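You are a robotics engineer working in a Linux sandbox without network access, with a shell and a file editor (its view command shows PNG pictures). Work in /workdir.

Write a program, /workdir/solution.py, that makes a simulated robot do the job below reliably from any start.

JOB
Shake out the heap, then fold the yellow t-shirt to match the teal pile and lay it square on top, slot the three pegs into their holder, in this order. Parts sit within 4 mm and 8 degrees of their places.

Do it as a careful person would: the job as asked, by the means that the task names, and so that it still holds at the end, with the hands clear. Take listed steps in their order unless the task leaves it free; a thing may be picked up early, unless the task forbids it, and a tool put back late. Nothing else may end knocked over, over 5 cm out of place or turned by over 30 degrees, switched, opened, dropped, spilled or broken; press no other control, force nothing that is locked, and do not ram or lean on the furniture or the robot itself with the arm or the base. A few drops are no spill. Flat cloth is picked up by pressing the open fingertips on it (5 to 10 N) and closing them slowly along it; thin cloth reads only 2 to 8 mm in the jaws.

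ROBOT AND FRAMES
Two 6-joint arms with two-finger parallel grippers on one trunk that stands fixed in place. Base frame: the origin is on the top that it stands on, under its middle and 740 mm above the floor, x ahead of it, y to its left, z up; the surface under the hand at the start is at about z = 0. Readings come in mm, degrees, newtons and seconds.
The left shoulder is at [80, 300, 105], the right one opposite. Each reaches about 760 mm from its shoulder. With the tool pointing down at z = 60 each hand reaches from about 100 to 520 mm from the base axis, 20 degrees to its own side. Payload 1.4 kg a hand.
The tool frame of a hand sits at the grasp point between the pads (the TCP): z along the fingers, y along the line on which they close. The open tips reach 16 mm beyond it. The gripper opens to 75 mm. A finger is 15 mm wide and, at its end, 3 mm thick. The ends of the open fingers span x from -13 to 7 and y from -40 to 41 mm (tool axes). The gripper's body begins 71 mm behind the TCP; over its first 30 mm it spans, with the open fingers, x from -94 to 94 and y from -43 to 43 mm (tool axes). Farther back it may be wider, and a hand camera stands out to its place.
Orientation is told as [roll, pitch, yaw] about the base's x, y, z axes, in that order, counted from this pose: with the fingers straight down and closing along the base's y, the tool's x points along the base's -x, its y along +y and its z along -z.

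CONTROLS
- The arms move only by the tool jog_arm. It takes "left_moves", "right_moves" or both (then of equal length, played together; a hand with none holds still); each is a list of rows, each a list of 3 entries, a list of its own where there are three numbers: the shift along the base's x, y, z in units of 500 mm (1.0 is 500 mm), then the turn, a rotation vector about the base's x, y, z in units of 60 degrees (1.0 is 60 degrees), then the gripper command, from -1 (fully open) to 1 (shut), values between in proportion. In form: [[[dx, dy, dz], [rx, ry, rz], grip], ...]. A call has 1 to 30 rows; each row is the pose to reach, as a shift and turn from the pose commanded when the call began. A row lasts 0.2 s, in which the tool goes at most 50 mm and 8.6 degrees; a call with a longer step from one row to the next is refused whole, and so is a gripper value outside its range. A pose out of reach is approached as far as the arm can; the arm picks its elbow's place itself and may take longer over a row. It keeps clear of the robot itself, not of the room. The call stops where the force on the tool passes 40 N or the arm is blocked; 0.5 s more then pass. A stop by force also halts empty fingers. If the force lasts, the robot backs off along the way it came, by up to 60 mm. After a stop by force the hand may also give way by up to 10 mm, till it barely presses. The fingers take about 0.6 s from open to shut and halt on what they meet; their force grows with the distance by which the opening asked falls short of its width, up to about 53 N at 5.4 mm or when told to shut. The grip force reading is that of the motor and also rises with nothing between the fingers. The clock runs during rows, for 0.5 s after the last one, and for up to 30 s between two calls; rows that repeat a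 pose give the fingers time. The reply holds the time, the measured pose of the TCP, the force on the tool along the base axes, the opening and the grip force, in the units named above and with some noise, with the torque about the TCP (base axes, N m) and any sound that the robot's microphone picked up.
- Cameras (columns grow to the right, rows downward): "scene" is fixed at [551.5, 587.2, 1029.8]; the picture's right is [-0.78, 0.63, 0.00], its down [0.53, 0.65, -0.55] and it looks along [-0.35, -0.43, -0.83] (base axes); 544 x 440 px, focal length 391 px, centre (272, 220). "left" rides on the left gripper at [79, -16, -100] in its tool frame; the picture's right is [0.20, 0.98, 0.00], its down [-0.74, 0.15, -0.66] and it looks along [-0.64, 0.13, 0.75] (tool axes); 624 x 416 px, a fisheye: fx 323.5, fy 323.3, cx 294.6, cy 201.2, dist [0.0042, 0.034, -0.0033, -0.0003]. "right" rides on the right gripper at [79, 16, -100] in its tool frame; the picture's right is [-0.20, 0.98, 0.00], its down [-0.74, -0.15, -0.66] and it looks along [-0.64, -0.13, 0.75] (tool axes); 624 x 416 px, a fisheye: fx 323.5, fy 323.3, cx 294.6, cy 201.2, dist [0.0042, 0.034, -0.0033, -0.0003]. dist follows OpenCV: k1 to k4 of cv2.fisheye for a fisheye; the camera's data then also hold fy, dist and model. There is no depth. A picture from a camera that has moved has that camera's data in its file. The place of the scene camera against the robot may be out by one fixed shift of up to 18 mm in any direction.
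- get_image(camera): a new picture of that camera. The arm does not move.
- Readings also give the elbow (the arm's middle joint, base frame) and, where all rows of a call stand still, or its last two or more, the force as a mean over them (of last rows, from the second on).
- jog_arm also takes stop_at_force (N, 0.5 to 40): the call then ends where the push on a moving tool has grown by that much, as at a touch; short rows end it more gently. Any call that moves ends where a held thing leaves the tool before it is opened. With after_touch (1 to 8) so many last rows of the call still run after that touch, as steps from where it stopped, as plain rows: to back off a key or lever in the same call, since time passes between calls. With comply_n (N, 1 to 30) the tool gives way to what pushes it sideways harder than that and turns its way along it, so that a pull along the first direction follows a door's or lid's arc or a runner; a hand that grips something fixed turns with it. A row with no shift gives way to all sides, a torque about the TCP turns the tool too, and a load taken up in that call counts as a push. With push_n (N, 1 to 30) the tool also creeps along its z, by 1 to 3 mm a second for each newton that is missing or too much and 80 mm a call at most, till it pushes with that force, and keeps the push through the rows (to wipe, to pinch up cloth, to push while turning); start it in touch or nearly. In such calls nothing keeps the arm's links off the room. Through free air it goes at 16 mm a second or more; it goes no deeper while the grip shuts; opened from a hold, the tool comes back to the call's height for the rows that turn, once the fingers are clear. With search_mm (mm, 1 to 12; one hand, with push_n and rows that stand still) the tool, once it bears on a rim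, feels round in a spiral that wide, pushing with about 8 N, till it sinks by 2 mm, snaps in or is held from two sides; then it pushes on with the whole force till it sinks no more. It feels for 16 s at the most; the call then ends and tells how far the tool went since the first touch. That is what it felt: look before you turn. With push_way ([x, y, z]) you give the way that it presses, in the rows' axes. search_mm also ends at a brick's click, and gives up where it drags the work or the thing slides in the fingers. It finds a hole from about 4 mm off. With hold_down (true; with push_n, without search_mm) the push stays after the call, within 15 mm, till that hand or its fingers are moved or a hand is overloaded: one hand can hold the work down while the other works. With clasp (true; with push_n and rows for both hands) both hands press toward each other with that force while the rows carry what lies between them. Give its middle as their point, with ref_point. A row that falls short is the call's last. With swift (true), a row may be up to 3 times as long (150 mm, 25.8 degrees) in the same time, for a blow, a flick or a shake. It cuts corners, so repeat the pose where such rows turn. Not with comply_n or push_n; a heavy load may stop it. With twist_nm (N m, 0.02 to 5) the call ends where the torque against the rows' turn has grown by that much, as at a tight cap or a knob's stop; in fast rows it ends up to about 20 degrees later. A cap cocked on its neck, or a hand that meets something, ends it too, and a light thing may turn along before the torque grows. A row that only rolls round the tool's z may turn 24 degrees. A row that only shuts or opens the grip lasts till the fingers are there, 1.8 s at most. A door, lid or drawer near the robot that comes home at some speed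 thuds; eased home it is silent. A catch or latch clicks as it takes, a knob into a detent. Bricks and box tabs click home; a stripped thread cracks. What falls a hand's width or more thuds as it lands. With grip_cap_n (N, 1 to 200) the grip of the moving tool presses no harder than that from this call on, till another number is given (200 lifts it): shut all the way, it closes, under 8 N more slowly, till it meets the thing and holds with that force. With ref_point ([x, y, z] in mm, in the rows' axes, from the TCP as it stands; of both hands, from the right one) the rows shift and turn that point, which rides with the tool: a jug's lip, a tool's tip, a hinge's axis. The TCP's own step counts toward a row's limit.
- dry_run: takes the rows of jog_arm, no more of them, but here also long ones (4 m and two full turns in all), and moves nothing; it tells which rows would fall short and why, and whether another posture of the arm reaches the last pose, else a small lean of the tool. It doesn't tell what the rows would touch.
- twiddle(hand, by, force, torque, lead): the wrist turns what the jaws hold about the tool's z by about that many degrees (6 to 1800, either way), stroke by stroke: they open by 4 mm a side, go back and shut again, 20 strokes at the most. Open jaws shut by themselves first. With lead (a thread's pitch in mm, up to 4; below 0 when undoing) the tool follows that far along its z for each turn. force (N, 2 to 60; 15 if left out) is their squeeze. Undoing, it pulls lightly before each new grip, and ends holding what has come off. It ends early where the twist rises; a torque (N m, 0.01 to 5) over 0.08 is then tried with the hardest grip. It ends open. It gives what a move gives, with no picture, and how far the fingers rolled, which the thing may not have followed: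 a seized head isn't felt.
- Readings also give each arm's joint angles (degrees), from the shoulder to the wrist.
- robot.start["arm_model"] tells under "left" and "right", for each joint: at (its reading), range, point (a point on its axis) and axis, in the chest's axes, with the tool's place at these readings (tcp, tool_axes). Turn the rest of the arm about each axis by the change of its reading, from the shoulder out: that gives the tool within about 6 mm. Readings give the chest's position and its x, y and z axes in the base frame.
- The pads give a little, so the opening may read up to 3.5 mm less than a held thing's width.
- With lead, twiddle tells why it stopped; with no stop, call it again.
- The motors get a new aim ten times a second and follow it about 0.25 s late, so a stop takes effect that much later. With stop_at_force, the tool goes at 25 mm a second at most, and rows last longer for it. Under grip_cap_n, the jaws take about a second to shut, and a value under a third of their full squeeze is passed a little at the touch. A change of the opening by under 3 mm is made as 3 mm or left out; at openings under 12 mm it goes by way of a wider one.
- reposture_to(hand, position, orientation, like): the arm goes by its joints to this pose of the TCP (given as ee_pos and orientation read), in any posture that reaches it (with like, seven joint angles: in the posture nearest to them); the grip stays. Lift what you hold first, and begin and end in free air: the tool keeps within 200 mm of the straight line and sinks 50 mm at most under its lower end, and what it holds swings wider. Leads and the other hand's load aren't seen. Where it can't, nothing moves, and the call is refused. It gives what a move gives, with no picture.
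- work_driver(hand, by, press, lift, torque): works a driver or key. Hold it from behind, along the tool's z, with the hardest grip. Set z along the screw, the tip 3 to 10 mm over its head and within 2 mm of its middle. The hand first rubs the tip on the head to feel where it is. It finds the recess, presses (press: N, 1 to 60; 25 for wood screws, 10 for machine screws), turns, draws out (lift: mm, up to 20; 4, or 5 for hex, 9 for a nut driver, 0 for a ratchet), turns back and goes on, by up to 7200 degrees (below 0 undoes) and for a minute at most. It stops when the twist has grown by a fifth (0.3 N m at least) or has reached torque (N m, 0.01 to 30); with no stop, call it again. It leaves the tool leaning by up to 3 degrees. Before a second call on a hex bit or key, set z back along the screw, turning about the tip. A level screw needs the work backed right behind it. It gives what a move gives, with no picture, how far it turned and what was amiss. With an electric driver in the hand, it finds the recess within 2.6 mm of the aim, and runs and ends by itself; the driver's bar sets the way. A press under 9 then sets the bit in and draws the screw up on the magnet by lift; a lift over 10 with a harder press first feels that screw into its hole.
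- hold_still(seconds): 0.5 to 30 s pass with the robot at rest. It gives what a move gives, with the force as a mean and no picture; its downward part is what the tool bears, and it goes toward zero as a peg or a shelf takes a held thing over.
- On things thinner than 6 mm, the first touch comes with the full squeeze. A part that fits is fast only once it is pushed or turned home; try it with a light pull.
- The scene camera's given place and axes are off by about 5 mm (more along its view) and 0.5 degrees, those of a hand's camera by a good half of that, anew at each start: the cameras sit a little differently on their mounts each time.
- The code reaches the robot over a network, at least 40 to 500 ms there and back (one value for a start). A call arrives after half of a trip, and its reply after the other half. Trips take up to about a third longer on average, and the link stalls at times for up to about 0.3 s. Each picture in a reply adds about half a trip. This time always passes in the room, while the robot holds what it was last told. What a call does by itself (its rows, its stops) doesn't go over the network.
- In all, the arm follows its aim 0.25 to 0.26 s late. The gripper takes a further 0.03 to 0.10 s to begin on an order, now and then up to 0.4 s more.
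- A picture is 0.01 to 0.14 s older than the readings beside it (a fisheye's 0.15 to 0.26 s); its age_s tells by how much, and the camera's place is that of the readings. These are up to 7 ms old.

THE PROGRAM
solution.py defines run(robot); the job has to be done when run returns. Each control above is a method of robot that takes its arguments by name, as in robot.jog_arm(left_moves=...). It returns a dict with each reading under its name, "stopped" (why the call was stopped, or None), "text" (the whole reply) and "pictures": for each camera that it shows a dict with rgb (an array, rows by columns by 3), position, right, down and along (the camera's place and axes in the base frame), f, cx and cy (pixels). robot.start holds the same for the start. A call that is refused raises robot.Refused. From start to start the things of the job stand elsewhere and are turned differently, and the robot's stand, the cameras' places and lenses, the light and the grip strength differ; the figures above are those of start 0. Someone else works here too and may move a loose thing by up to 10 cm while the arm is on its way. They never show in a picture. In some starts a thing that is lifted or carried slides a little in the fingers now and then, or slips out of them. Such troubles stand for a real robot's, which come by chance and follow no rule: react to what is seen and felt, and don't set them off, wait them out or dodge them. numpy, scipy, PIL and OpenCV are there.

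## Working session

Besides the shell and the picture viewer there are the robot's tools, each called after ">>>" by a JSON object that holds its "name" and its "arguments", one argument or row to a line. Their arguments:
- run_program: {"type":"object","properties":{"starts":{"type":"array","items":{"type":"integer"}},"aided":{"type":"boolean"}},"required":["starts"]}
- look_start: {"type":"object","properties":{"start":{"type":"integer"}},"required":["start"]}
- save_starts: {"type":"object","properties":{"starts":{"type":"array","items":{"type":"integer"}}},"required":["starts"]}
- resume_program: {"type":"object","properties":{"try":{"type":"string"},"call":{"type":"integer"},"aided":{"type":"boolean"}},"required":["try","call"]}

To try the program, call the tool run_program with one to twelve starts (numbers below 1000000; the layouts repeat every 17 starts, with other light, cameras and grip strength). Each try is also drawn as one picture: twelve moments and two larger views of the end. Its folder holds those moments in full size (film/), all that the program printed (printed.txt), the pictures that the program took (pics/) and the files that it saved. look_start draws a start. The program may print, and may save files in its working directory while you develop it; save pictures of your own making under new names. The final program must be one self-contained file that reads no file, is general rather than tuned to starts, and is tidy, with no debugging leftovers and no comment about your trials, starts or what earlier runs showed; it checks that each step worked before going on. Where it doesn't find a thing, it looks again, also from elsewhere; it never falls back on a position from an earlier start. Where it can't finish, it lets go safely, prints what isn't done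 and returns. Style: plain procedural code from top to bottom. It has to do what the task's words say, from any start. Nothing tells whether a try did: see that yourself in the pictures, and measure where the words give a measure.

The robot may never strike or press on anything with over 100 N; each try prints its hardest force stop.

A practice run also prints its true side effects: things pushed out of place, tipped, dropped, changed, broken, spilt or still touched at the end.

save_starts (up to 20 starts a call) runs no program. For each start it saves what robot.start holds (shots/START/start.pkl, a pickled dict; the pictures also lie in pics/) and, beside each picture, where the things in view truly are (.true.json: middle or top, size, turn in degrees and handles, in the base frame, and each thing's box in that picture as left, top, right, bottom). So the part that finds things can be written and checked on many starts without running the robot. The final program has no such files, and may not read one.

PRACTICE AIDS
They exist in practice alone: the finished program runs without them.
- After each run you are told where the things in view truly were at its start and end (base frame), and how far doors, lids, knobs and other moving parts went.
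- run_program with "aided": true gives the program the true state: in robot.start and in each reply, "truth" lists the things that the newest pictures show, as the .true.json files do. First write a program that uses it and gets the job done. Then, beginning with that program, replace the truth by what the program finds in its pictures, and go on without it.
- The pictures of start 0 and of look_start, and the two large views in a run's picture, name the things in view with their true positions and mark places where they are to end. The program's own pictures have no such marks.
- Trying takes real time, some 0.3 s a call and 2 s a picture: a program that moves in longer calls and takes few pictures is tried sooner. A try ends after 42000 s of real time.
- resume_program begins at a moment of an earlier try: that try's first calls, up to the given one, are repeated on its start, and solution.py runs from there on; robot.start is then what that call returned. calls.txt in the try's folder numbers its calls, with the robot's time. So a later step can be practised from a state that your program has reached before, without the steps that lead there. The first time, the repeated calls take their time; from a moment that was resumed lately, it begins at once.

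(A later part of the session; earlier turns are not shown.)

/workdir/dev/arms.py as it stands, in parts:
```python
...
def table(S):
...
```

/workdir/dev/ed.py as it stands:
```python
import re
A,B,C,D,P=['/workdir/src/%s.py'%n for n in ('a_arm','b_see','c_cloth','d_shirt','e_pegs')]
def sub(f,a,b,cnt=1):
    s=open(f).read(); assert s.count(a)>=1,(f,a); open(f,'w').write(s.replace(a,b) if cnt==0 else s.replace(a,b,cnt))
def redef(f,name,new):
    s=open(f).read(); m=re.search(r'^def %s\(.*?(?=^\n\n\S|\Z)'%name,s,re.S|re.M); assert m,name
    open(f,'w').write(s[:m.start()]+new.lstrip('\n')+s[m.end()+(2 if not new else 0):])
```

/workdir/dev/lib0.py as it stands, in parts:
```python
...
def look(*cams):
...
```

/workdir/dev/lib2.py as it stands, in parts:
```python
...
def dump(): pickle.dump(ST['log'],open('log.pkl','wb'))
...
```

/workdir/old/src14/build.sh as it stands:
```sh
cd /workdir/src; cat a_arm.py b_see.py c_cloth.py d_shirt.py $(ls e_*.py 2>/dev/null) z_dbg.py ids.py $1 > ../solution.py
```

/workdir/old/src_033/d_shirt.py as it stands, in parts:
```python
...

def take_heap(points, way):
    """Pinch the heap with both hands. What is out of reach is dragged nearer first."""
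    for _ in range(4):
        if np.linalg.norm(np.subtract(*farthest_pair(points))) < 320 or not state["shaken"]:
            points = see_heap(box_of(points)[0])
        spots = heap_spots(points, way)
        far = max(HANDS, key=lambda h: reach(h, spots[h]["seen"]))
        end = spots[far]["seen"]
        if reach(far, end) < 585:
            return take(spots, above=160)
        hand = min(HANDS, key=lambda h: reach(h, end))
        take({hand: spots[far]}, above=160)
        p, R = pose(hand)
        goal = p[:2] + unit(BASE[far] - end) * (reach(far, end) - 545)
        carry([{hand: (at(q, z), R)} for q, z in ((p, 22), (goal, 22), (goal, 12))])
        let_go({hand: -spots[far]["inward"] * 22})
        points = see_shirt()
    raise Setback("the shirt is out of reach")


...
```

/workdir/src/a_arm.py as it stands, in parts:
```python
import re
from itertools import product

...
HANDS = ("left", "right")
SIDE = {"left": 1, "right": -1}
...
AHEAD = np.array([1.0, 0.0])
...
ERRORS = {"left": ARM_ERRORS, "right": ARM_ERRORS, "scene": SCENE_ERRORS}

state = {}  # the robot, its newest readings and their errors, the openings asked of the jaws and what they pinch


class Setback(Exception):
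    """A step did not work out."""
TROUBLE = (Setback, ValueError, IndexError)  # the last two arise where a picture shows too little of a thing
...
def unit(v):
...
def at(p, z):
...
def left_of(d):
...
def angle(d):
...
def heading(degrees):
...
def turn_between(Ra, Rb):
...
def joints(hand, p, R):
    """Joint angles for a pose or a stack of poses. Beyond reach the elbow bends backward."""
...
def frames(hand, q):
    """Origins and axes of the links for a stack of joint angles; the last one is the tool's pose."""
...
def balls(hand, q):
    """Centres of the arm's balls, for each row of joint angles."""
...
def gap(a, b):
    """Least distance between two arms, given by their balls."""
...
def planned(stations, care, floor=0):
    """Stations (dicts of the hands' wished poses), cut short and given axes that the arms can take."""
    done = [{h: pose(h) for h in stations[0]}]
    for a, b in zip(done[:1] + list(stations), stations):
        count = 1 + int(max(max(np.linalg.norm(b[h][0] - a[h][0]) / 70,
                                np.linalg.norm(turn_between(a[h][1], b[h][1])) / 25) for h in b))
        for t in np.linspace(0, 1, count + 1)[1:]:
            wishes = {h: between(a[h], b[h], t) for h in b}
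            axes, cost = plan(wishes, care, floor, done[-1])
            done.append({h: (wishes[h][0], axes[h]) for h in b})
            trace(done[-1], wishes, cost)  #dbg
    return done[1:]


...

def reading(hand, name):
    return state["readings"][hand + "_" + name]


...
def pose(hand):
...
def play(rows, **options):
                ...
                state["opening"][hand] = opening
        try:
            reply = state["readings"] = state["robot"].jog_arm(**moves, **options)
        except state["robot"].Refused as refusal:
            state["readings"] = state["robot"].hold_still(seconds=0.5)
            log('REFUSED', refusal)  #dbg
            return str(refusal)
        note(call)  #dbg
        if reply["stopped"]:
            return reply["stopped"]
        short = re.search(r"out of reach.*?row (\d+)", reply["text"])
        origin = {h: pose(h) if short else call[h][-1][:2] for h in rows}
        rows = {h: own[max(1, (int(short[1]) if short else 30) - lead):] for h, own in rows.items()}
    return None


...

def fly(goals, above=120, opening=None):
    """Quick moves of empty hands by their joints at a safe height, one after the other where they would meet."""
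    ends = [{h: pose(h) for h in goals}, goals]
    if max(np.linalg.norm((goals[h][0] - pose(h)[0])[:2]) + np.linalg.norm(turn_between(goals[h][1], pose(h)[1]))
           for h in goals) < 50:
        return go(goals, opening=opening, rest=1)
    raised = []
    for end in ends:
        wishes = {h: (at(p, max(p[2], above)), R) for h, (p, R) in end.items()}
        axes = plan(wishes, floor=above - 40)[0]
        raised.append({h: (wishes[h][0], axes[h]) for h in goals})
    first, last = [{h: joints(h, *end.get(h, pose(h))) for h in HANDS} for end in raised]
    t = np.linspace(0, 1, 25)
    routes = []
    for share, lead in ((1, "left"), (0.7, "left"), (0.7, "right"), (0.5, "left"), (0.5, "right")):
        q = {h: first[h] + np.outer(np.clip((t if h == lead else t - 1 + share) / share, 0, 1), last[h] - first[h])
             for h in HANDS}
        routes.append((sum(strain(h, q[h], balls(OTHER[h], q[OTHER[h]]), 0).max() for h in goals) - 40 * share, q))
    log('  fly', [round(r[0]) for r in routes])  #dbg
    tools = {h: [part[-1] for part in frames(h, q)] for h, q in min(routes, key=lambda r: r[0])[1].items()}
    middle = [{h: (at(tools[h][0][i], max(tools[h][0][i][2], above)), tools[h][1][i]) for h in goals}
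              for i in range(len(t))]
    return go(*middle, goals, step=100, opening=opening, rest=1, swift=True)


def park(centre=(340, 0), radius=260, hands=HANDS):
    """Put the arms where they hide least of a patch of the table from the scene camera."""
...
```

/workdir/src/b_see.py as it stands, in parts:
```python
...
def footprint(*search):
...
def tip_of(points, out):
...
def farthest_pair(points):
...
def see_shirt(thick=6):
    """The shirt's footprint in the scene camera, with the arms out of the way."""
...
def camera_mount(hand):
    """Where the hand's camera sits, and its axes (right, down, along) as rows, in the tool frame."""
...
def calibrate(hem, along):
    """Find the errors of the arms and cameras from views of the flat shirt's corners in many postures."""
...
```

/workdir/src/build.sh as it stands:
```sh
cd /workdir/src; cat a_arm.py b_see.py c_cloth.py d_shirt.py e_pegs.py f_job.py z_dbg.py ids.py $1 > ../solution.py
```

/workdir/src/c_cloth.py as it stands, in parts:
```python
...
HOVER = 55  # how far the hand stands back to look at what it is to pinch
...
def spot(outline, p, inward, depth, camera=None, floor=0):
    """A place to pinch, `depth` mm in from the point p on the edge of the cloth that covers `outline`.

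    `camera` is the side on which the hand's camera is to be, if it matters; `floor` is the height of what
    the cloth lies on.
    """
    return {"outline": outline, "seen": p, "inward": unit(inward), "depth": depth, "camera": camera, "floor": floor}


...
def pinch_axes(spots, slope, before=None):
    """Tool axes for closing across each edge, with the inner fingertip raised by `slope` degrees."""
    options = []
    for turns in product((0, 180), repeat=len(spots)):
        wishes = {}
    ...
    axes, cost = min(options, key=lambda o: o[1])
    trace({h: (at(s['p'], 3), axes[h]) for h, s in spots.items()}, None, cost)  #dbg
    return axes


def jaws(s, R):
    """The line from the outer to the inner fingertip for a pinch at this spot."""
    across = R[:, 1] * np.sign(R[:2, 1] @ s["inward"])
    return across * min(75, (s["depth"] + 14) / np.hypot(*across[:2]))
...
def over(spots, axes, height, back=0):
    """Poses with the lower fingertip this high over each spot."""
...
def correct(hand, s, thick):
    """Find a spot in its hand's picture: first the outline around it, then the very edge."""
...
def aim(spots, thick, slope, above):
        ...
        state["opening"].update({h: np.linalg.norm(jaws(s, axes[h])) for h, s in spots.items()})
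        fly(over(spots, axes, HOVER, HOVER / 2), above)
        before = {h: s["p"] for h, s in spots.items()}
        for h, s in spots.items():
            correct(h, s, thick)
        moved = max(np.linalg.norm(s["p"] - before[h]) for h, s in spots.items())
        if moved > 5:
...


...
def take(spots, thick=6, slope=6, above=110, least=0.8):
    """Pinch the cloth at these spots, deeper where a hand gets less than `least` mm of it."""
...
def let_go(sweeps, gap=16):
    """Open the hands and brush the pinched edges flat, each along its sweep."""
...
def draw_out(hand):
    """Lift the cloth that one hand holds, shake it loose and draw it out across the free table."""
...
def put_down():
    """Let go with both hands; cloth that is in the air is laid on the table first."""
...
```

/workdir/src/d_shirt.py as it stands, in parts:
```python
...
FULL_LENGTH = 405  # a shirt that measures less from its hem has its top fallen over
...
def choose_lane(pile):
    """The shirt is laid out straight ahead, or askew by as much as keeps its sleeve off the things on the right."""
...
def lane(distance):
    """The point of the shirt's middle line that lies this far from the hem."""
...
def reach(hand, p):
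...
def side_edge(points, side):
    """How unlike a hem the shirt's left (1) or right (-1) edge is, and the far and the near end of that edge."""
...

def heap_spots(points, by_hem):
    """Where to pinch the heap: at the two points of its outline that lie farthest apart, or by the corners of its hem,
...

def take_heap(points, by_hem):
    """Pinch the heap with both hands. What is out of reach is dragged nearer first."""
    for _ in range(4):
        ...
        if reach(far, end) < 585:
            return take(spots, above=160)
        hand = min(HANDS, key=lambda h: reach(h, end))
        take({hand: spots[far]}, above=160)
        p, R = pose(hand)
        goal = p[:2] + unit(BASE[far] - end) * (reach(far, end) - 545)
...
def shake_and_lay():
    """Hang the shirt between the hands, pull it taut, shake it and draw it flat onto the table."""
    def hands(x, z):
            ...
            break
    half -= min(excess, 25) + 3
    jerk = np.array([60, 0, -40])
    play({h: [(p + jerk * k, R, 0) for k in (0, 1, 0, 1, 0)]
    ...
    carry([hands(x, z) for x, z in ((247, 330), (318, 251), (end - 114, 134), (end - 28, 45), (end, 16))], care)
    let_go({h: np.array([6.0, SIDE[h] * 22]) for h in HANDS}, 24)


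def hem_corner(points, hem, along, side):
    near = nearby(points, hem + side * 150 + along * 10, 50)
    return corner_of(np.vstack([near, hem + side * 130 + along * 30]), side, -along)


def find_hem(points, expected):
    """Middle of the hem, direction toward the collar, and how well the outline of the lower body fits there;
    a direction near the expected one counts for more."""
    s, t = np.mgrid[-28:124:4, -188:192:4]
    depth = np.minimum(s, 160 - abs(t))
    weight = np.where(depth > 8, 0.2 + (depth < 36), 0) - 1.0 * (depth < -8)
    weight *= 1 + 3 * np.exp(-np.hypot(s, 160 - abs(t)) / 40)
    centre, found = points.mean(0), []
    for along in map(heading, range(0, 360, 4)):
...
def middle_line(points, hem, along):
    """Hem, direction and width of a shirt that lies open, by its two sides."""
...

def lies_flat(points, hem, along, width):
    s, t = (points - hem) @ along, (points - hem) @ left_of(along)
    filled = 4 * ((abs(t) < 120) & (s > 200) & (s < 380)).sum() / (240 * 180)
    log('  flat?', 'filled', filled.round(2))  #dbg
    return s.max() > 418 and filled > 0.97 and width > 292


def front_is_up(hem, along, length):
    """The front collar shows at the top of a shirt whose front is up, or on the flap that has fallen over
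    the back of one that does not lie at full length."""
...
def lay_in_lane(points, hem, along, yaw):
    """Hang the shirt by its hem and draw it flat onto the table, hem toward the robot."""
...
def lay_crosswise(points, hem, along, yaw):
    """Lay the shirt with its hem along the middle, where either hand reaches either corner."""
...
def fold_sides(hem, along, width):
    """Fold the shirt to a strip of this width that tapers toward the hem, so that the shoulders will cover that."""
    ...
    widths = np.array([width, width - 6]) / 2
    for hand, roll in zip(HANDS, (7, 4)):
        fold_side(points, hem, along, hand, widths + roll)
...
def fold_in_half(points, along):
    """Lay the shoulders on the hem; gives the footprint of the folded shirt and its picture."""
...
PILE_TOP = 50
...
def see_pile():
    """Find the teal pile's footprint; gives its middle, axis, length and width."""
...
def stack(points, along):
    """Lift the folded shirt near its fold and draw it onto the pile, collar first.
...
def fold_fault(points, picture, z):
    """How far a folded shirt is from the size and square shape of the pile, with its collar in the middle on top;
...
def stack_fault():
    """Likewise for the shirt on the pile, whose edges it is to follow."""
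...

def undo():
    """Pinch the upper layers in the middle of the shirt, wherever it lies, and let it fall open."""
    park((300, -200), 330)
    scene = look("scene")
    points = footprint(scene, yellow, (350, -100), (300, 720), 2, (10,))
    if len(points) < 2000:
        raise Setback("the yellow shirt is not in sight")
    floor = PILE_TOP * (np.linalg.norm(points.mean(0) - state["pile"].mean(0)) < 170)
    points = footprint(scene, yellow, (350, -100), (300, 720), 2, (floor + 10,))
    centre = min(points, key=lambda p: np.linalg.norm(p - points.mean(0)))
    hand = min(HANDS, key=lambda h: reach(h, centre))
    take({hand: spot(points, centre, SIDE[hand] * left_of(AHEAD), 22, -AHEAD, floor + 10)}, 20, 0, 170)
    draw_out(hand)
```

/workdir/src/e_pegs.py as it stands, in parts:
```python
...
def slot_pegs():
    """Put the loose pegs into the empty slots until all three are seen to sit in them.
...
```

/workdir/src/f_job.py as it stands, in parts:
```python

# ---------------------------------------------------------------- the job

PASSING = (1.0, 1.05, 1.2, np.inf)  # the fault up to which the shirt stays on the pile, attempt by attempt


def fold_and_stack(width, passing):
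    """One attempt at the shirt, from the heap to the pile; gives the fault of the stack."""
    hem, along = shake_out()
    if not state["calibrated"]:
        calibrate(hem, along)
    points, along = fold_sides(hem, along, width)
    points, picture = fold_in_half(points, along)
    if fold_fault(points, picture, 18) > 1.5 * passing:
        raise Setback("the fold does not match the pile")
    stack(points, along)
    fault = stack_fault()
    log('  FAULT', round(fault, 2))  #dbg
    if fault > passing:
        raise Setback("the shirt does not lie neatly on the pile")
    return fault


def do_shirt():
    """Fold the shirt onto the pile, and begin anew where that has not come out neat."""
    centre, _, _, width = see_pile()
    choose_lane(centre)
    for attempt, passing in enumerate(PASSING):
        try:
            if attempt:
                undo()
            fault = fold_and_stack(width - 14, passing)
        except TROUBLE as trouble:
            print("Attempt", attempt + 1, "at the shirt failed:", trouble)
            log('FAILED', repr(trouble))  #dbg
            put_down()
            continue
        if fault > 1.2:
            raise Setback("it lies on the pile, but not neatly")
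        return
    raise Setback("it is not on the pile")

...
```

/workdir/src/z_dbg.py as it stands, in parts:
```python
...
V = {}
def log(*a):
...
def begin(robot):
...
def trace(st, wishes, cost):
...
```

View /tmp/a.jpg

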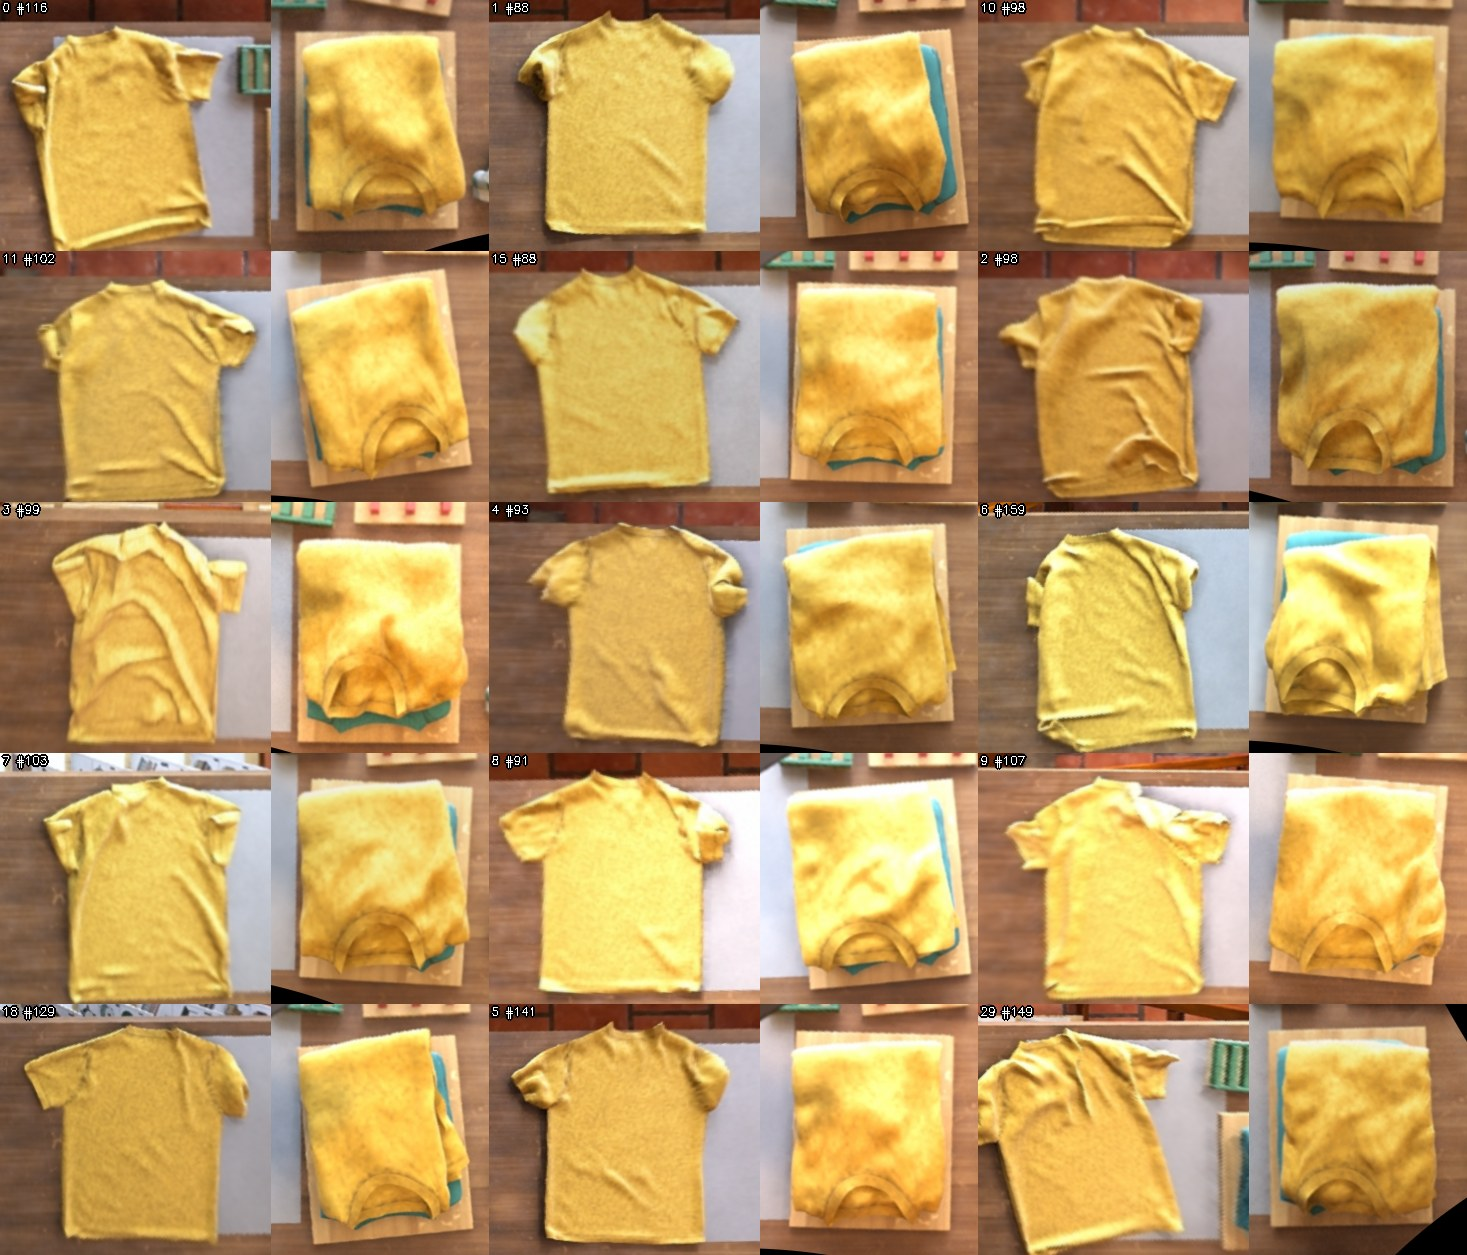

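```bash
cd /workdir; cp -r src old/src_034; for d in runs/034_*; do echo -n "$d "; grep -E "^#[0-9]+ slot_pegs" $d/log.txt | sed -n '1p;$p' | awk '{printf "t %s wall %s | ", $4,$6}'; grep -E "^#[0-9]+ fold_and_stack.stack_fault" $d/log.txt | awk '{printf "stack t %s wall %s | ", $4,$6}' | cut -c1-30; echo; done | grep -v '^$'; cat src/fake.py
```

```text
runs/034_start14 t 318.0 wall 5507 | t 456.2 wall 6239 | stack t 311.7 wall 5480 | stac
runs/034_start17 t 464.1 wall 8299 | t 602.8 wall 8853 | 
runs/034_start18 t 340.1 wall 6420 | t 550.9 wall 7480 | stack t 334.8 wall 6399 | stac
runs/034_start2 t 326.7 wall 5531 | t 495.7 wall 6324 | stack t 319.9 wall 5504 | stac
runs/034_start21 t 22.8 wall 297 | t 222.9 wall 1253 | 
runs/034_start25 stack t 260.3 wall 3845 | stac
runs/034_start29 t 485.3 wall 7924 | t 662.3 wall 8682 | stack t 477.1 wall 7901 | stac
runs/034_start30 t 25.2 wall 266 | t 130.9 wall 811 | 
runs/034_start32 t 313.5 wall 5133 | t 444.3 wall 5990 | stack t 305.9 wall 5100 | stac
runs/034_start33 t 379.4 wall 6946 | t 484.1 wall 7380 | 
runs/034_start5 t 355.9 wall 6212 | t 484.4 wall 6887 | stack t 349.8 wall 6193 | stac
runs/034_start9 t 27.0 wall 292 | t 220.9 wall 1191 | 
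import pickle, json, numpy as np, sys, os, cv2, time
from scipy.spatial.transform import Rotation as Rot
sys.path.insert(0,'/workdir/dev'); import cam
class Refused(Exception): pass
def sym(pts,x0,y0): return np.array([(x0+s,y0+t) for t,s in pts]+[(x0+s,y0-t) for t,s in pts[::-1]],float)
FLAT=[(160,0),(160,262),(205,258),(242,338),(135,395),(55,428),(0,410)]
def rect(c,yaw,l,w):
    u=np.array([np.cos(np.radians(yaw)),np.sin(np.radians(yaw))]); v=np.array([-u[1],u[0]])
    return np.array([np.array(c[:2])+u*a*l/2+v*b*w/2 for a,b in((1,1),(1,-1),(-1,-1),(-1,1))])
class Fake:
    Refused=Refused
    def __init__(s,i,ns):
        s.ns=ns; s.start=pickle.load(open(f'/workdir/shots/{i}/start.pkl','rb'))
        s.T=s.start['truth']=json.load(open(f'/workdir/shots/{i}/pics/000_scene.true.json'))['things']
        s.r=dict(s.start); s.r['text']=''; s.bad=[]; s.stage='heap'; s.drag=np.zeros(2); s.hook(); s.shut=False; s.gap=[]
        t=[t for t in s.T if 'teal' in t['name']][0]; s.pile=np.array(t['centre'][:2]); s.yaw=t['yaw']-90
        s.mount={}
        for h in('left','right'):
            p,R=s.pose(h); c=s.start['pictures'][h]; s.mount[h]={k:R.T@(np.array(c[k])-(p if k=='position' else 0)) for k in('position','right','down','along')}
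        dice=np.random.default_rng(i); s.err={k:u+dice.normal(size=len(u))*sd for k,(u,sd) in ns['ERRORS'].items()}
    def pose(s,h): return np.array(s.r[h+'_ee_pos']),Rot.from_euler('xyz',s.r[h+'_orientation'],degrees=True).as_matrix()@np.diag([-1.,1,-1])
    def shirt(s):
        V=s.ns['V']; sk=s.ns['state'].get('skew',0); y=8*sk; k=s.stage
        if k=='heap': return np.array([t for t in s.T if 'yellow' in t['name']][0]['corners'])[:,:2]+s.drag,0,2
        if k=='s1': return sym([(158,0),(158,250),(200,240),(245,315)],240,y),0,2
        if k=='cross': return sym(FLAT,0,0)@np.array([[0,1],[-1,0]])+[310,24],0,2
        y=0; hx=V.get('hemx',160); P=sym(FLAT,0,0); T=lambda P: P@s.ns['turn'](s.ns['UP'],sk)[:2,:2].T+s.ns['lane'](0)
        if k=='flat':
            if not hasattr(s,'spread'): P[:,1]=np.clip(P[:,1],-205,205)
            return T(P),0,2
        sg=1 if V.get('order',['left'])[0]=='left' else -1; P[:,1]=y+sg*np.minimum(sg*(P[:,1]-y),94)
        if k=='f1': return T(P),0,3
        P[:,1]=np.clip(P[:,1],y-94,y+94)
        if k=='f2': return T(P),0,3
        if k=='half': return T(rect((80,0),0,220,178)),0,5
        return rect(s.pile,s.yaw,226,188),52,0
    def hook(s):
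        import inspect
        def wrap(name,after):
            f=s.ns[name]
            def g(*a,**k):
                r=f(*a,**k); after([x.function for x in inspect.stack(0)]); return r
            s.ns[name]=g
        def lg(names):
            if 'take' in names: return
            if 'take_heap' in names: s.drag=s.drag+s.ns['pose'](list(s.ns['state']['grip'])[-1])[0][:2]-list(s.ns['state']['grip'].values())[-1]['p']
            for n,k in dict(shake_and_lay='s1',lay_crosswise='cross',lay_in_lane='flat',fold_side='f2' if s.stage=='f1' else 'f1',fold_in_half='half',stack='on',draw_out='s1').items():
                if n in names: s.stage=k
        wrap('let_go',lg)
        s.ns['slot_pegs']=lambda:None; s.ns['neckline']=lambda *a: (3 if s.stage in('half','on') else 0 if s.stage!='s1' or s.ns['V']['A'] else 3,a[2])
    def jog_arm(s,swift=False,**kw):
        r=dict(s.r); n=0; TIP=s.ns['TIP']; tr={}
        for h in('left','right'):
            v=kw.get(h+'_moves'); p0,R0=s.pose(h); tr[h]=[(p0+R0@TIP,R0)]*30
            if not v: continue
            assert 1<=len(v)<=30 and n in(0,len(v)); n=len(v); pl,Rl=p0,R0
            for j,(d,w,g) in enumerate(v):
                p=p0+np.array(d)*500; R=Rot.from_rotvec(np.array(w)*60,degrees=True).as_matrix()@R0
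                k=3 if swift else 1
                assert np.linalg.norm(p-pl)<=50*k and np.degrees(Rot.from_matrix(R@Rl.T).magnitude())<=8.6*k,(h,p,pl,np.degrees(Rot.from_matrix(R@Rl.T).magnitude()))
                q=s.ns['joints'](h,p+R@TIP,R)
                if (q<[-148,-88,24,-88,-88,-118]).any() or (q>[173,118,175,88,88,118]).any() or min(q[2]-127,q[2]+.35*q[3]-150)>0: s.bad.append((r['time_s'],h,p.round().tolist(),q.round().tolist()))
                if h=='right' and kw.get('push_n') and g<0 and (s.stage in('half','on')) and 'push_board' in [x.function for x in __import__('inspect').stack(0)]:
                    d=(p[:2]-s.pile)[1]
                    if abs(d)<114: s.pile=s.pile+[0,d-np.sign(d)*114]
                pl,Rl=p,R; tr[h][j]=(p+R@TIP,R)
            r[h+'_ee_pos']=p.round(2).tolist(); r[h+'_orientation']=Rot.from_matrix(R@np.diag([-1.,1,-1])).as_euler('xyz',degrees=True).round(2).tolist()
            r[h+'_grip_width']=max(4.9 if s.stage=='half' else 3.9,(1-g)*37.5)
        B=[s.ns['balls'](h,np.array([s.ns['joints'](h,*a) for a in tr[h][:n]])) for h in('left','right')]; RAD=s.ns['RADII']
        g=s.ns['gap'](*B).min(); pole=min((np.linalg.norm(b[...,:2],axis=-1)-RAD).min() for b in B); low=min((b[:,:-1,2]-RAD[:-1]).min() for b in B)
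        if g<28 or pole<48 or low<2: s.gap.append((r['time_s'],round(g),round(pole),round(low)))
        shut=min(r['left_grip_width'],r['right_grip_width'])<4
        s.shut=shut
        r['time_s']=round(r['time_s']+n*.2+.7,1); s.r=r
        return r
    def get_image(s,camera):
        c={k:(np.array(v) if isinstance(v,list) else v) for k,v in s.start['pictures'][camera].items()}
        if camera!='scene':
            p,R=s.pose(camera)
            for k,v in s.mount[camera].items(): c[k]=R@v+(p if k=='position' else 0)
        n=s.ns; read=dict(c); eye=np.array(c['position'],float); eff=np.eye(6)
        if camera!='scene': eff=np.vstack([n['twists'](camera,p+R@n['TIP'],R,eye),np.kron(np.eye(2),R.T)])
        tw=s.err[camera]@eff; c=dict(c,position=eye+tw[:3],**{k:n['turn_by'](tw[3:])@c[k] for k in('right','down','along')})
        im=np.zeros_like(c['rgb']); im[:]=(150,105,70); P,z,lay=s.shirt()
        def draw(P,z,col):
            Q=np.concatenate([np.linspace(a,b,30) for a,b in zip(P,np.roll(P,-1,0))])
            cv2.fillPoly(im,[np.clip(cam.project(c,np.c_[Q,np.full(len(Q),z)]),-2e3,2e3).astype(np.int32)],col)
        if z==0:
            for k in(2,6,12,18,24)[:lay]: draw(P,k,(235,190,60))
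        for k in(8,20,30,40,50): draw(rect(s.pile,s.yaw,225,185),k,(70,160,165))
        t=[t for t in s.T if 'holder' in t['name']][0]; draw(rect(t['centre'],t['yaw'],94,100),16,(70,130,90))
        if z: draw(P,z+10,(235,190,60))
        c=dict(read,rgb=im); s.r=dict(s.r,time_s=round(s.r['time_s']+.4,1))
        return {'pictures':{camera:c},'truth':s.T}
    def report(s):
        n=s.ns; tool=n['tool']; out=[]
        uses=[((490,220,3),tool(0)),((490,-20,12),tool(0,(10,-10))),((180,-140,3),tool(0)),((550,75,3),tool(-35,(20,-15))),((165,75,20),tool(-145,(15,-15))),((320,70,3),tool(0,(0,-35))),((345,-420,66),tool(10,(25,-70)))]
        for h in('left','right'):
            for p,R in uses:
                p=np.array(p,float)
                if h=='right':
                    M=np.diag([1,-1,1]); p=M@p; R=M@R@M
                    if p[1]>400: p,R=np.array([370,-560,66.]),tool(-90)
                out.append((s.err[h]-n['state']['errors'][h])[:7]@n['twists'](h,p,R,p)[:,:3])
        print('calibration errors',' '.join(str(o.round().astype(int)) for o in out)); s.out=np.array(out)
    def hold_still(s,seconds): return s.r
if __name__=='__main__':
    import warnings; warnings.simplefilter('ignore')
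    os.makedirs('/tmp/fk',exist_ok=True); os.chdir('/tmp/fk'); os.system('rm -f *.jpg')
    for i in sys.argv[1:]:
        ns={}; exec(compile(open('/workdir/solution.py').read(),'/workdir/solution.py','exec'),ns); t=time.time()
        open('log.txt','w'); f=Fake(int(i),ns); ns['V']['A']=int(i)%17 in (0,2,3,5,6,7,9,10,11,14); ns['run'](f); f.report(); print('END',i,f.r['time_s'],'cpu %.0f'%(time.time()-t),'bad',list({b[0]:b for b in f.bad}.values())[:12],'gap',f.gap,flush=True); os.system('grep -E "SETBACK|STOP" log.txt|head -3')
```

```bash
cd /workdir; cat > /tmp/e35.py <<'E'
import sys; sys.path.insert(0,'/workdir/dev')
from ed import *
F='/workdir/src/f_job.py'
# lost hold
sub(A,'''        if reply["stopped"]:
            return reply["stopped"]
''','''        if reply["stopped"]:
            state["opening"].update({h: 10 for h in rows if h + " hand): the held thing left" in reply["stopped"]})
            return reply["stopped"]
''')
sub(A,'''def fly(goals, above=120, opening=None):
    """Quick moves of empty hands by their joints at a safe height, one after the other where they would meet."""''',
'''def fly(goals, above=120, opening=None, most_strain=np.inf):
    """Quick moves of empty hands by their joints at a safe height, one after the other where they would meet."""''')
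sub(A,'''    tools = {h: [part[-1] for part in frames(h, q)] for h, q in min(routes, key=lambda r: r[0])[1].items()}
''','''    cost, route = min(routes, key=lambda r: r[0])
    if cost > most_strain:
        raise Setback("the arms are in each other's way")
    tools = {h: [part[-1] for part in frames(h, q)] for h, q in route.items()}
''')
sub(A,'''def reading(hand, name):''','''def time_left():
    return PATIENCE - state["readings"]["time_s"]


def reading(hand, name):''')
sub(A,'''
state = {}''','''PATIENCE = 800  # seconds after which the shirt is not shaken any more

state = {}''')
sub(C,'''        fly(over(spots, axes, HOVER, HOVER / 2), above)
        before = {h: s["p"] for h, s in spots.items()}
        for h, s in spots.items():
            correct(h, s, thick)
''','''        fly(over(spots, axes, HOVER, HOVER / 2), above, most_strain=45)
        before = {h: s["p"] for h, s in spots.items()}
        for h, s in spots.items():
            if s["outline"] is not None:
                correct(h, s, thick)
''')
sub(C,'''    """A place to pinch, `depth` mm in from the point p on the edge of the cloth that covers `outline`.
''','''    """A place to pinch, `depth` mm in from the point p on the edge of the cloth that covers `outline`
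    (None for a place amid the cloth).
''')
sub(C,'''    trace({h: (at(s['p'], 3), axes[h]) for h, s in spots.items()}, None, cost)  #dbg
    return axes
''','''    trace({h: (at(s['p'], 3), axes[h]) for h, s in spots.items()}, None, cost)  #dbg
    poses = over(spots, axes, 2)
    log('  room', round(cost, 1), gap(*[balls(h, joints(h, *poses.get(h, pose(h)))) for h in HANDS]).round())  #dbg
    if gap(*[balls(h, joints(h, *poses.get(h, pose(h)))) for h in HANDS]) < 5:
        raise Setback("the arms are in each other's way")
    return axes
''')
redef(D,'heap_spots','''
def heap_spots(points, way):
    """Where to pinch the shirt: at the "ends" of its outline that lie farthest apart; at the corners of its "hem",
    the straighter of its side edges after it has hung askew; or at its "cuffs", when it lies in the lane."""
    ends, inward = sorted(farthest_pair(points), key=lambda p: -p[1]), 0
    if way == "hem":
        ends = min((side_edge(points, side) for side in (1, -1)), key=lambda edge: edge[0])[1:]
        ends = min(ends, ends[::-1], key=lambda both: max(map(reach, HANDS, both)))
        inward = unit(points.mean(0) - np.mean(ends, 0))
    if way == "cuffs":
        ends = [tip_of(points, heading(state["skew"] + SIDE[h] * 75)) for h in HANDS]
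    return {h: spot(points, p, unit(other - p) + inward, 27, -AHEAD) for h, p, other in zip(HANDS, ends, ends[::-1])}
''')
sub(D,'''def take_heap(points, by_hem):
    """Pinch the heap with both hands. What is out of reach is dragged nearer first."""''','''def take_heap(points, way):
    """Pinch the shirt with both hands. An end that is out of reach is dragged nearer first."""''')
sub(D,'heap_spots(points, by_hem)','heap_spots(points, way)')
sub(D,'''            return take(spots, above=160)
''','''            return take(spots, above=160)
        if way != "ends":
            break
''')
sub(D,'''    """Hang the shirt between the hands, pull it taut, shake it and draw it flat onto the table."""''',
'''    """Hang the shirt between the hands, pull it taut, shake it and draw it flat onto the table;
    gives how far apart the hands have come."""''')
sub(D,'''    half -= min(excess, 25) + 3
''','''    taut, half = 2 * half, half - min(excess, 25) - 3
''')
sub(D,'''    let_go({h: np.array([6.0, SIDE[h] * 22]) for h in HANDS}, 24)
''','''    let_go({h: np.array([6.0, SIDE[h] * 22]) for h in HANDS}, 24)
    return taut


def shake(points, way):
    """Shake the shirt as held in this way. How far the hands come apart tells what they held: the cuffs or
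    opposite corners, the corners of one side, or those of the hem.

    Gives the direction from the hem to the collar, if the shirt can have fallen open, and the way to hold it next.
    """
    take_heap(points, way)
    taut, state["shaken"] = shake_and_lay(), True
    expected = AHEAD * (1 if taut > 415 or way == "cuffs" else 0 if taut > 365 else -1)
    log('  SHAKEN', way, round(taut))  #dbg
    return expected, "hem" if taut > (370 if way == "hem" else 440) else "ends"
''')
redef(D,'lies_flat','''
def lies_flat(points, hem, along, width):
    """Whether the shirt shows its full length and width, and both sleeves."""
    s, t = (points - hem) @ along, (points - hem) @ left_of(along)
    filled = 4 * ((abs(t) < 120) & (s > 200) & (s < 380)).sum() / (240 * 180)
    sleeves = np.array([t[s > 265].max(initial=0), -t[s > 265].min(initial=0)])
    log('  flat?', 'filled', filled.round(2), 'sleeves', sleeves.round())  #dbg
    return 426 < s.max() < 470 and filled > 0.97 and width > 298 and sleeves.min() > 168 and sleeves.sum() > 372
''')
redef(D,'shake_out','''
def hem_yaws(hem, along):
    """The ways in which the pair of hands can face to take the hem's corners."""
    corners = [hem + side * 135 * left_of(along) for side in (1, -1)]
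    return [yaw for yaw, taken in ((angle(along), corners), (angle(-along), corners[::-1]))
            if abs(yaw) < 112 and all(135 < reach(h, p) < 590 for h, p in zip(HANDS, taken))]


def lay(points, hem, along, front_up):
    """Lay the open shirt by its hem, in the lane with its back up or as a step toward that.

    Gives the direction from the hem to the collar, the way to hold it for a shake, and whether its front is up.
    """
    yaws = hem_yaws(hem, along)
    right_way = [yaw for yaw in yaws if (along @ heading(yaw) < 0) == front_up]
    if right_way or abs(yaws[0]) > 45:
        lay_in_lane(points, hem, along, (right_way + yaws)[0])
        return heading(state["skew"]), "cuffs", not right_way
    lay_crosswise(points, hem, along, yaws[0])
    return left_of(AHEAD), "ends", True


def shake_out():
    """Shake the shirt and lay it by its hem until it lies flat in the lane with its back up."""
    expected, way, front_up, rounds, failed = np.zeros(2), "ends", None, 0, False
    while True:
        points = see_shirt()
        try:
            hem, along, fit = find_hem(points, expected)
            is_open = fit > 0.95 and along @ expected > 0.9
            hem, along, width = middle_line(points, hem, along)
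            length = ((points - hem) @ along).max()
            log('  line', hem.round(), angle(along).round(1), 'width', width.round(), 'length', length.round())  #dbg
            if is_open and (length > FULL_LENGTH or front_up is None):
                front_up = front_is_up(hem, along, length)
            laid = way == "cuffs" and not front_up
            rounds += laid
            if laid and is_open and np.linalg.norm(hem - lane(0)) < 80 and along @ expected > 0.975:
                if lies_flat(points, hem, along, width) or length > FULL_LENGTH and (rounds > 2 or time_left() < 90):
                    return hem, along
            if time_left() < 0:
                break
            if is_open and not laid and hem_yaws(hem, along):
                log('  WAY lay')  #dbg
                expected, way, front_up = lay(points, hem, along, front_up)
            else:
                log('  WAY', way)  #dbg
                (expected, way), front_up = shake(points, way), None
            failed = False
        except TROUBLE as trouble:
            print("Trying again, as", trouble)
            log('SETBACK', repr(trouble))  #dbg
            put_down()
            if time_left() < 0:
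                break
            expected, way, front_up, failed = expected * (not failed), "ends", None, True
    raise Setback("the shirt does not come to lie flat")
''')
sub(D,'for hand, roll in zip(HANDS, (7, 4)):','for hand, roll in zip(HANDS, ((13, 12), (2, -1))):')
redef(D,'undo','''
def undo():
    """Pinch the upper layers in the middle of a folded shirt, on the pile or on the table, and let it fall open."""
    park((300, -200), 330)
    scene = look("scene")
    points = footprint(scene, yellow, (350, -100), (300, 720), 2, (10,))
    if len(points) < 2000:
        raise Setback("the yellow shirt is not in sight")
    floor = PILE_TOP * (np.linalg.norm(points.mean(0) - state["pile"].mean(0)) < 170)
    if not floor and (np.linalg.norm(np.subtract(*farthest_pair(points))) > 360 or not state["shaken"]):
        return
    points = footprint(scene, yellow, (350, -100), (300, 720), 2, (floor + 10,))
    centre = min(points, key=lambda p: np.linalg.norm(p - points.mean(0)))
    hand = min(HANDS, key=lambda h: reach(h, centre))
    take({hand: spot(None, centre, SIDE[hand] * left_of(AHEAD), 22, -AHEAD, floor + 10)}, 20, 0, 170)
    draw_out(hand)
''')
open(F,'w').write('''

# ---------------------------------------------------------------- the job

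NEAT = 1.08  # the fault up to which the shirt stays on the pile
ANEW = 230  # seconds that it takes to get a folded shirt flat again


def fold_and_stack(width):
    """One attempt at the shirt, from the heap to the pile."""
    hem, along = shake_out()
    if not state["calibrated"]:
        calibrate(hem, along)
    points, along = fold_sides(hem, along, width)
    points, picture = fold_in_half(points, along)
    if fold_fault(points, picture, 18) > 1.5 * NEAT and time_left() > ANEW:
        raise Setback("the fold does not match the pile")
    stack(points, along)
    fault = stack_fault()
    log('  FAULT', round(fault, 2))  #dbg
    if fault > NEAT:
        raise Setback("the shirt does not lie neatly on the pile")


def do_shirt():
    """Fold the shirt onto the pile, and begin anew where that has not come out neat."""
    centre, _, _, width = see_pile()
    for attempt in count():
        try:
            if attempt:
                undo()
            choose_lane(centre)
            return fold_and_stack(width - 14)
        except TROUBLE as trouble:
            log('FAILED', repr(trouble))  #dbg
            put_down()
            if time_left() < ANEW:
                raise
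            print("Beginning anew, as", trouble)


def run(robot):
    state.update(robot=robot, readings=robot.start, opening={h: 75 for h in HANDS}, grip={}, shaken=False,
                 calibrated=False, errors={name: usual for name, (usual, _) in ERRORS.items()})
    state["mount"] = {h: camera_mount(h) for h in HANDS}
    for name, step in (("the shirt", do_shirt), ("the pegs", slot_pegs)):
        try:
            step()
            print("Done:", name)
        except TROUBLE as trouble:
            print("Not done:", name, "-", trouble)
    park()
''')
sub(A,'from itertools import product','from itertools import count, product')
sub(A,'''        count = 1 + int(max(max(np.linalg.norm(b[h][0] - a[h][0]) / 70,
                                np.linalg.norm(turn_between(a[h][1], b[h][1])) / 25) for h in b))
        for t in np.linspace(0, 1, count + 1)[1:]:''','''        steps = 1 + int(max(max(np.linalg.norm(b[h][0] - a[h][0]) / 70,
                                np.linalg.norm(turn_between(a[h][1], b[h][1])) / 25) for h in b))
        for t in np.linspace(0, 1, steps + 1)[1:]:''')
E
python /tmp/e35.py && grep -n "time_s" src/*.py | grep -v "z_dbg\|fake\|job[0-9]" ; sed -n 1,40p src/a_arm.py | tail -14
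```

```text
src/a_arm.py:222:    return PATIENCE - state["readings"]["time_s"]
ALONG_EDGE = (1, 0.12, 0.12)  # cloth bends freely about the fingertips' edge, the tool's x
SAME_SLOPE = ((0.15, 1, 0.15), (0.15, 1, 0.15), (0.15, 13, 0.15))  # the jaws close as steeply as asked
SAME_FACING = ((0.2, 0.1, 0.1), (0.5, 8, 0.5), (0.2, 0.1, 0.1))  # what hangs from the jaws keeps facing the robot
# Usual errors and their spread: of the six joints and the hand's droop (degrees), then of a camera's mount
# (shifts in mm, turns in degrees).
ARM_ERRORS = np.array([[0, 0.2, 0.3, 0.9, 0, 0, 1.3, 0, 0, 0, 0, 0, 0],
                       [1.3, 0.5, 0.6, 1.8, 1.7, 2, 0.3, 1.5, 1.5, 1.5, 0.3, 0.3, 0.3]])
SCENE_ERRORS = np.array([[0, 0, 0, 0, 0, 0], [10, 10, 10, 0.4, 0.4, 0.5]])
ERRORS = {"left": ARM_ERRORS, "right": ARM_ERRORS, "scene": SCENE_ERRORS}
PATIENCE = 800  # seconds after which the shirt is not shaken any more

state = {}  # the robot, its newest readings and their errors, the openings asked of the jaws and what they pinch
```

```bash
cd /workdir; cat > /tmp/e36.py <<'E'
import sys; sys.path.insert(0,'/workdir/dev')
from ed import *
F='/workdir/src/f_job.py'
sub(D,'''    if not floor and (np.linalg.norm(np.subtract(*farthest_pair(points))) > 360 or not state["shaken"]):
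        return
''','')
sub(D,'''"""Pinch the upper layers in the middle of a folded shirt, on the pile or on the table, and let it fall open."""''','''"""Pinch the upper layers in the middle of the shirt, wherever it lies, and let it fall open."""''')
sub(D,'''rounds, failed = np.zeros(2), "ends", None, 0, False
    while True:''','''rounds, failures = np.zeros(2), "ends", None, 0, 0
    while failures < 3:''')
sub(D,'''            failed = False
''','''            failures = 0
''')
sub(D,'''            if time_left() < 0:
                break
            expected, way, front_up, failed = expected * (not failed), "ends", None, True
''','''            expected, way, front_up, failures = expected * (not failures), "ends", None, failures + 1
''')
sub(A,'from itertools import count, product','from itertools import product')
redef(F,'do_shirt','''
def do_shirt():
    """Fold the shirt onto the pile, and begin anew where that has not come out neat."""
    centre, _, _, width = see_pile()
    for attempts_left in reversed(range(ATTEMPTS)):
        try:
            if attempts_left < ATTEMPTS - 1:
                undo()
            choose_lane(centre)
            return fold_and_stack(width - 14)
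        except TROUBLE as trouble:
            log('FAILED', repr(trouble))  #dbg
            put_down()
            if not attempts_left or time_left() < ANEW:
                raise
            print("Beginning anew, as", trouble)
'''.replace('attempts_left in reversed(range(ATTEMPTS))','attempt in range(1, ATTEMPTS + 1)').replace('attempts_left < ATTEMPTS - 1','attempt > 1').replace('not attempts_left','attempt == ATTEMPTS'))
sub(F,'NEAT = 1.08','ATTEMPTS = 5\nNEAT = 1.08')
E
python /tmp/e36.py; cat > src/job35.py <<'E'
def job():
    global PATIENCE
    centre, _, _, width = see_pile()
    choose_lane(centre)
    PATIENCE = 330
    try: fold_and_stack(width - 14)
    except TROUBLE as e: log('FAILED', repr(e)); print('FAILED', e); put_down()
    park(state['pile'].mean(0), 200); look('scene')
    if V['dopegs']:
        V['pegs'] = 1
        try: slot_pegs(); log('PEGS DONE'); print('pegs done')
        except TROUBLE as e: log('PEGS FAILED', repr(e)); print('pegs FAILED', e)
        V['pegs'] = 0
    log('REDO')
    undo(); choose_lane(centre)
    PATIENCE = state['readings']['time_s'] + 400
    hem, along = shake_out(); log('FLAT AGAIN'); print('flat again')
    if time.time() - state['t0'] < 8400: 
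        points, along = fold_sides(hem, along, width - 14)
        points, picture = fold_in_half(points, along); fold_fault(points, picture, 18)
        if time.time() - state['t0'] < 9800: stack(points, along); log('  FAULT', round(stack_fault(), 2))
    park(); look('scene')
class Late(Exception): pass
_see = see_shirt
def see_shirt(*a):
    p = _see(*a)
    if time.time() - state['t0'] > 10500 and not a: raise Late()
    return p
def run(robot):
    begin(robot); V.update(trace=0, pegs=0, dopegs=int(robot.start['pictures']['scene']['position'][0] * 10) % 3 == 0); log(V)
    try: job()
    except (*TROUBLE, Late) as e: log('STOPPED', repr(e)); print('STOPPED', repr(e)); park(); look('scene')
    finally: dump()
E
sh src/build.sh job35.py; sed -i "s/ns\['V'\]\['A'\]=int/ns.setdefault('V',{})['A']=int/" src/fake.py; timeout 500 python src/fake.py 1 0 2>&1 | cut -c1-600; grep -E "WAY|SHAKEN|room|flat\?|FAULT|FAILED|REDO|FLAT" /tmp/fk/log.txt | head -70 | tr '\n' '|'
```

```text
pegs done
flat again
calibration errors [0 0 0] [0 0 0] [0 0 0] [0 0 0] [ 0 -1  0] [0 0 0] [0 0 0] [-1  1  1] [-1  1  2] [-1  0  1] [-1  1  1] [-1 -2 -1] [-2  1  2] [0 1 1]
END 1 477.9 cpu 42 bad [] gap [(238.6, 24, 75, 106), (243.7, 27, 73, 42), (321.1, 27, 185, 58), (322.4, 27, 186, 56), (456.5, 24, 75, 106), (461.6, 27, 73, 42)]
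flat again
calibration errors [1 1 0] [1 1 0] [1 0 0] [1 1 0] [ 0  0 -1] [0 1 0] [ 1  1 -1] [0 0 2] [0 0 2] [0 0 2] [0 0 2] [0 0 1] [ 0 -1  1] [0 0 2]
END 0 519.0 cpu 43 bad [] gap [(226.2, 26, 57, 50), (459.0, 27, 55, 51)]
  WAY ends|  room 0.0 [452.]|  room 0.1 [150.]|  room 0.0 [149.]|  SHAKEN ends 490|  WAY lay|  room 0.2 [54.]|  room 0.1 [53.]|  WAY lay|  room 1.0 [46.]|  room 1.0 [39.]|  flat? filled 1.0 sleeves [212. 213.]|  room 0.5 [74.]|  room 0.5 [78.]|  room 0.0 [74.]|  room 0.1 [76.]|  room 0.0 [47.]|  room 0.2 [96.]|  room 0.2 [82.]|  room 0.0 [348.]|  room 0.0 [349.]|  room 0.0 [82.]|  room 0.0 [82.]|  FAULT 0.55|REDO|  room 0.0 [466.]|  WAY ends|  room 0.1 [258.]|  room 0.0 [254.]|  SHAKEN ends 498|  WAY lay|  room 0.1 [64.]|  WAY lay|  room 0.9 [65.]|  room 2.0 [29.]|  flat? filled 1.0 sleeves [210. 211.]|FLAT AGAIN|  room 0.5 [74.]|  room 0.5 [78.]|  room 0.0 [60.]|  room 0.1 [77.]|  room 0.0 [47.]|  room 0.2 [94.]|  room 0.2 [81.]|  room 0.0 [345.]|  room 0.0 [344.]|  room 0.0 [82.]|  room 0.0 [82.]|  FAULT 0.55|
```

```bash
cd /workdir; cp solution.py /tmp/sol35.py; cat >> solution.py <<'E'
_lf=lies_flat
def lies_flat(*a):
    state['k']=state.get('k',0)+1
    return _lf(*a) and state['k']!=1
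E
timeout 500 python src/fake.py 12 2>&1 | cut -c1-700; grep -E "WAY|SHAKEN|room|flat\?|FAULT|FAILED|REDO|FLAT|SETB" /tmp/fk/log.txt | head -24 | tr '\n' '|'; grep -A12 "WAY cuffs" /tmp/fk/log.txt | cut -c1-150; cp /tmp/sol35.py solution.py
```

```text
flat again
calibration errors [ 0 -2  2] [-1 -2  3] [-2 -1  2] [ 0 -3  3] [-1 -2  2] [ 0 -2  2] [-3 -2  4] [-1 -1  1] [ 0 -1  2] [ 0 -2  1] [-1 -2  1] [-1 -3 -2] [-3 -2  0] [-2  1  1]
END 12 524.4 cpu 47 bad [] gap [(213.4, 27, 122, 151)]
  WAY ends|  room 0.0 [454.]|  room 0.0 [452.]|  room 0.0 [158.]|  room 0.1 [133.]|  SHAKEN ends 490|  WAY lay|  room 0.3 [63.]|  room 0.2 [53.]|  room 0.2 [52.]|  flat? filled 1.0 sleeves [214. 215.]|  WAY cuffs|  room 0.0 [329.]|  room 0.0 [310.]|  SHAKEN cuffs 498|  WAY lay|  room 0.3 [63.]|  room 0.2 [53.]|  room 0.2 [52.]|  flat? filled 1.0 sleeves [214. 215.]|  room 0.5 [77.]|  room 0.5 [75.]|  room 0.0 [58.]|  room 0.0 [57.]|  WAY cuffs
  room 0.0 [329.]
  fly [-40, -28, -28, -20, -20]
#60 fold_and_stack.shake_out.shake t 90.0 wall 10  ['']
    left [440.2 295.2  57.2] err [-0. -0.  0.] [-6.36, -1.37, 11.31] F [-0.6, 0.4, -0.2] w 41.22583946210364
    right [ 514.9 -113.7   59.7] err [-0. -0. -0.] [6.75, -16.24, 9.32] F [-1.3, -0.5, -1.3] w 41.235629303156735
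  refine left [440. 299.] guess [0. 0.] shift [ 12. -30.] agreed 0.98
    snap 2
  refine right [ 523. -116.] guess [0. 0.] shift [ 15. -10.] agreed 0.98
    snap -3
  room 0.0 [310.]
#63 fold_and_stack.shake_out.shake t 91.9 wall 10  ['']
    left [453.2 263.3  57.2] err [ 0.  0. -0.] [-6.45, -1.4, 11.33] F [-0.6, 0.4, -0.2] w 41.22583946210364
```

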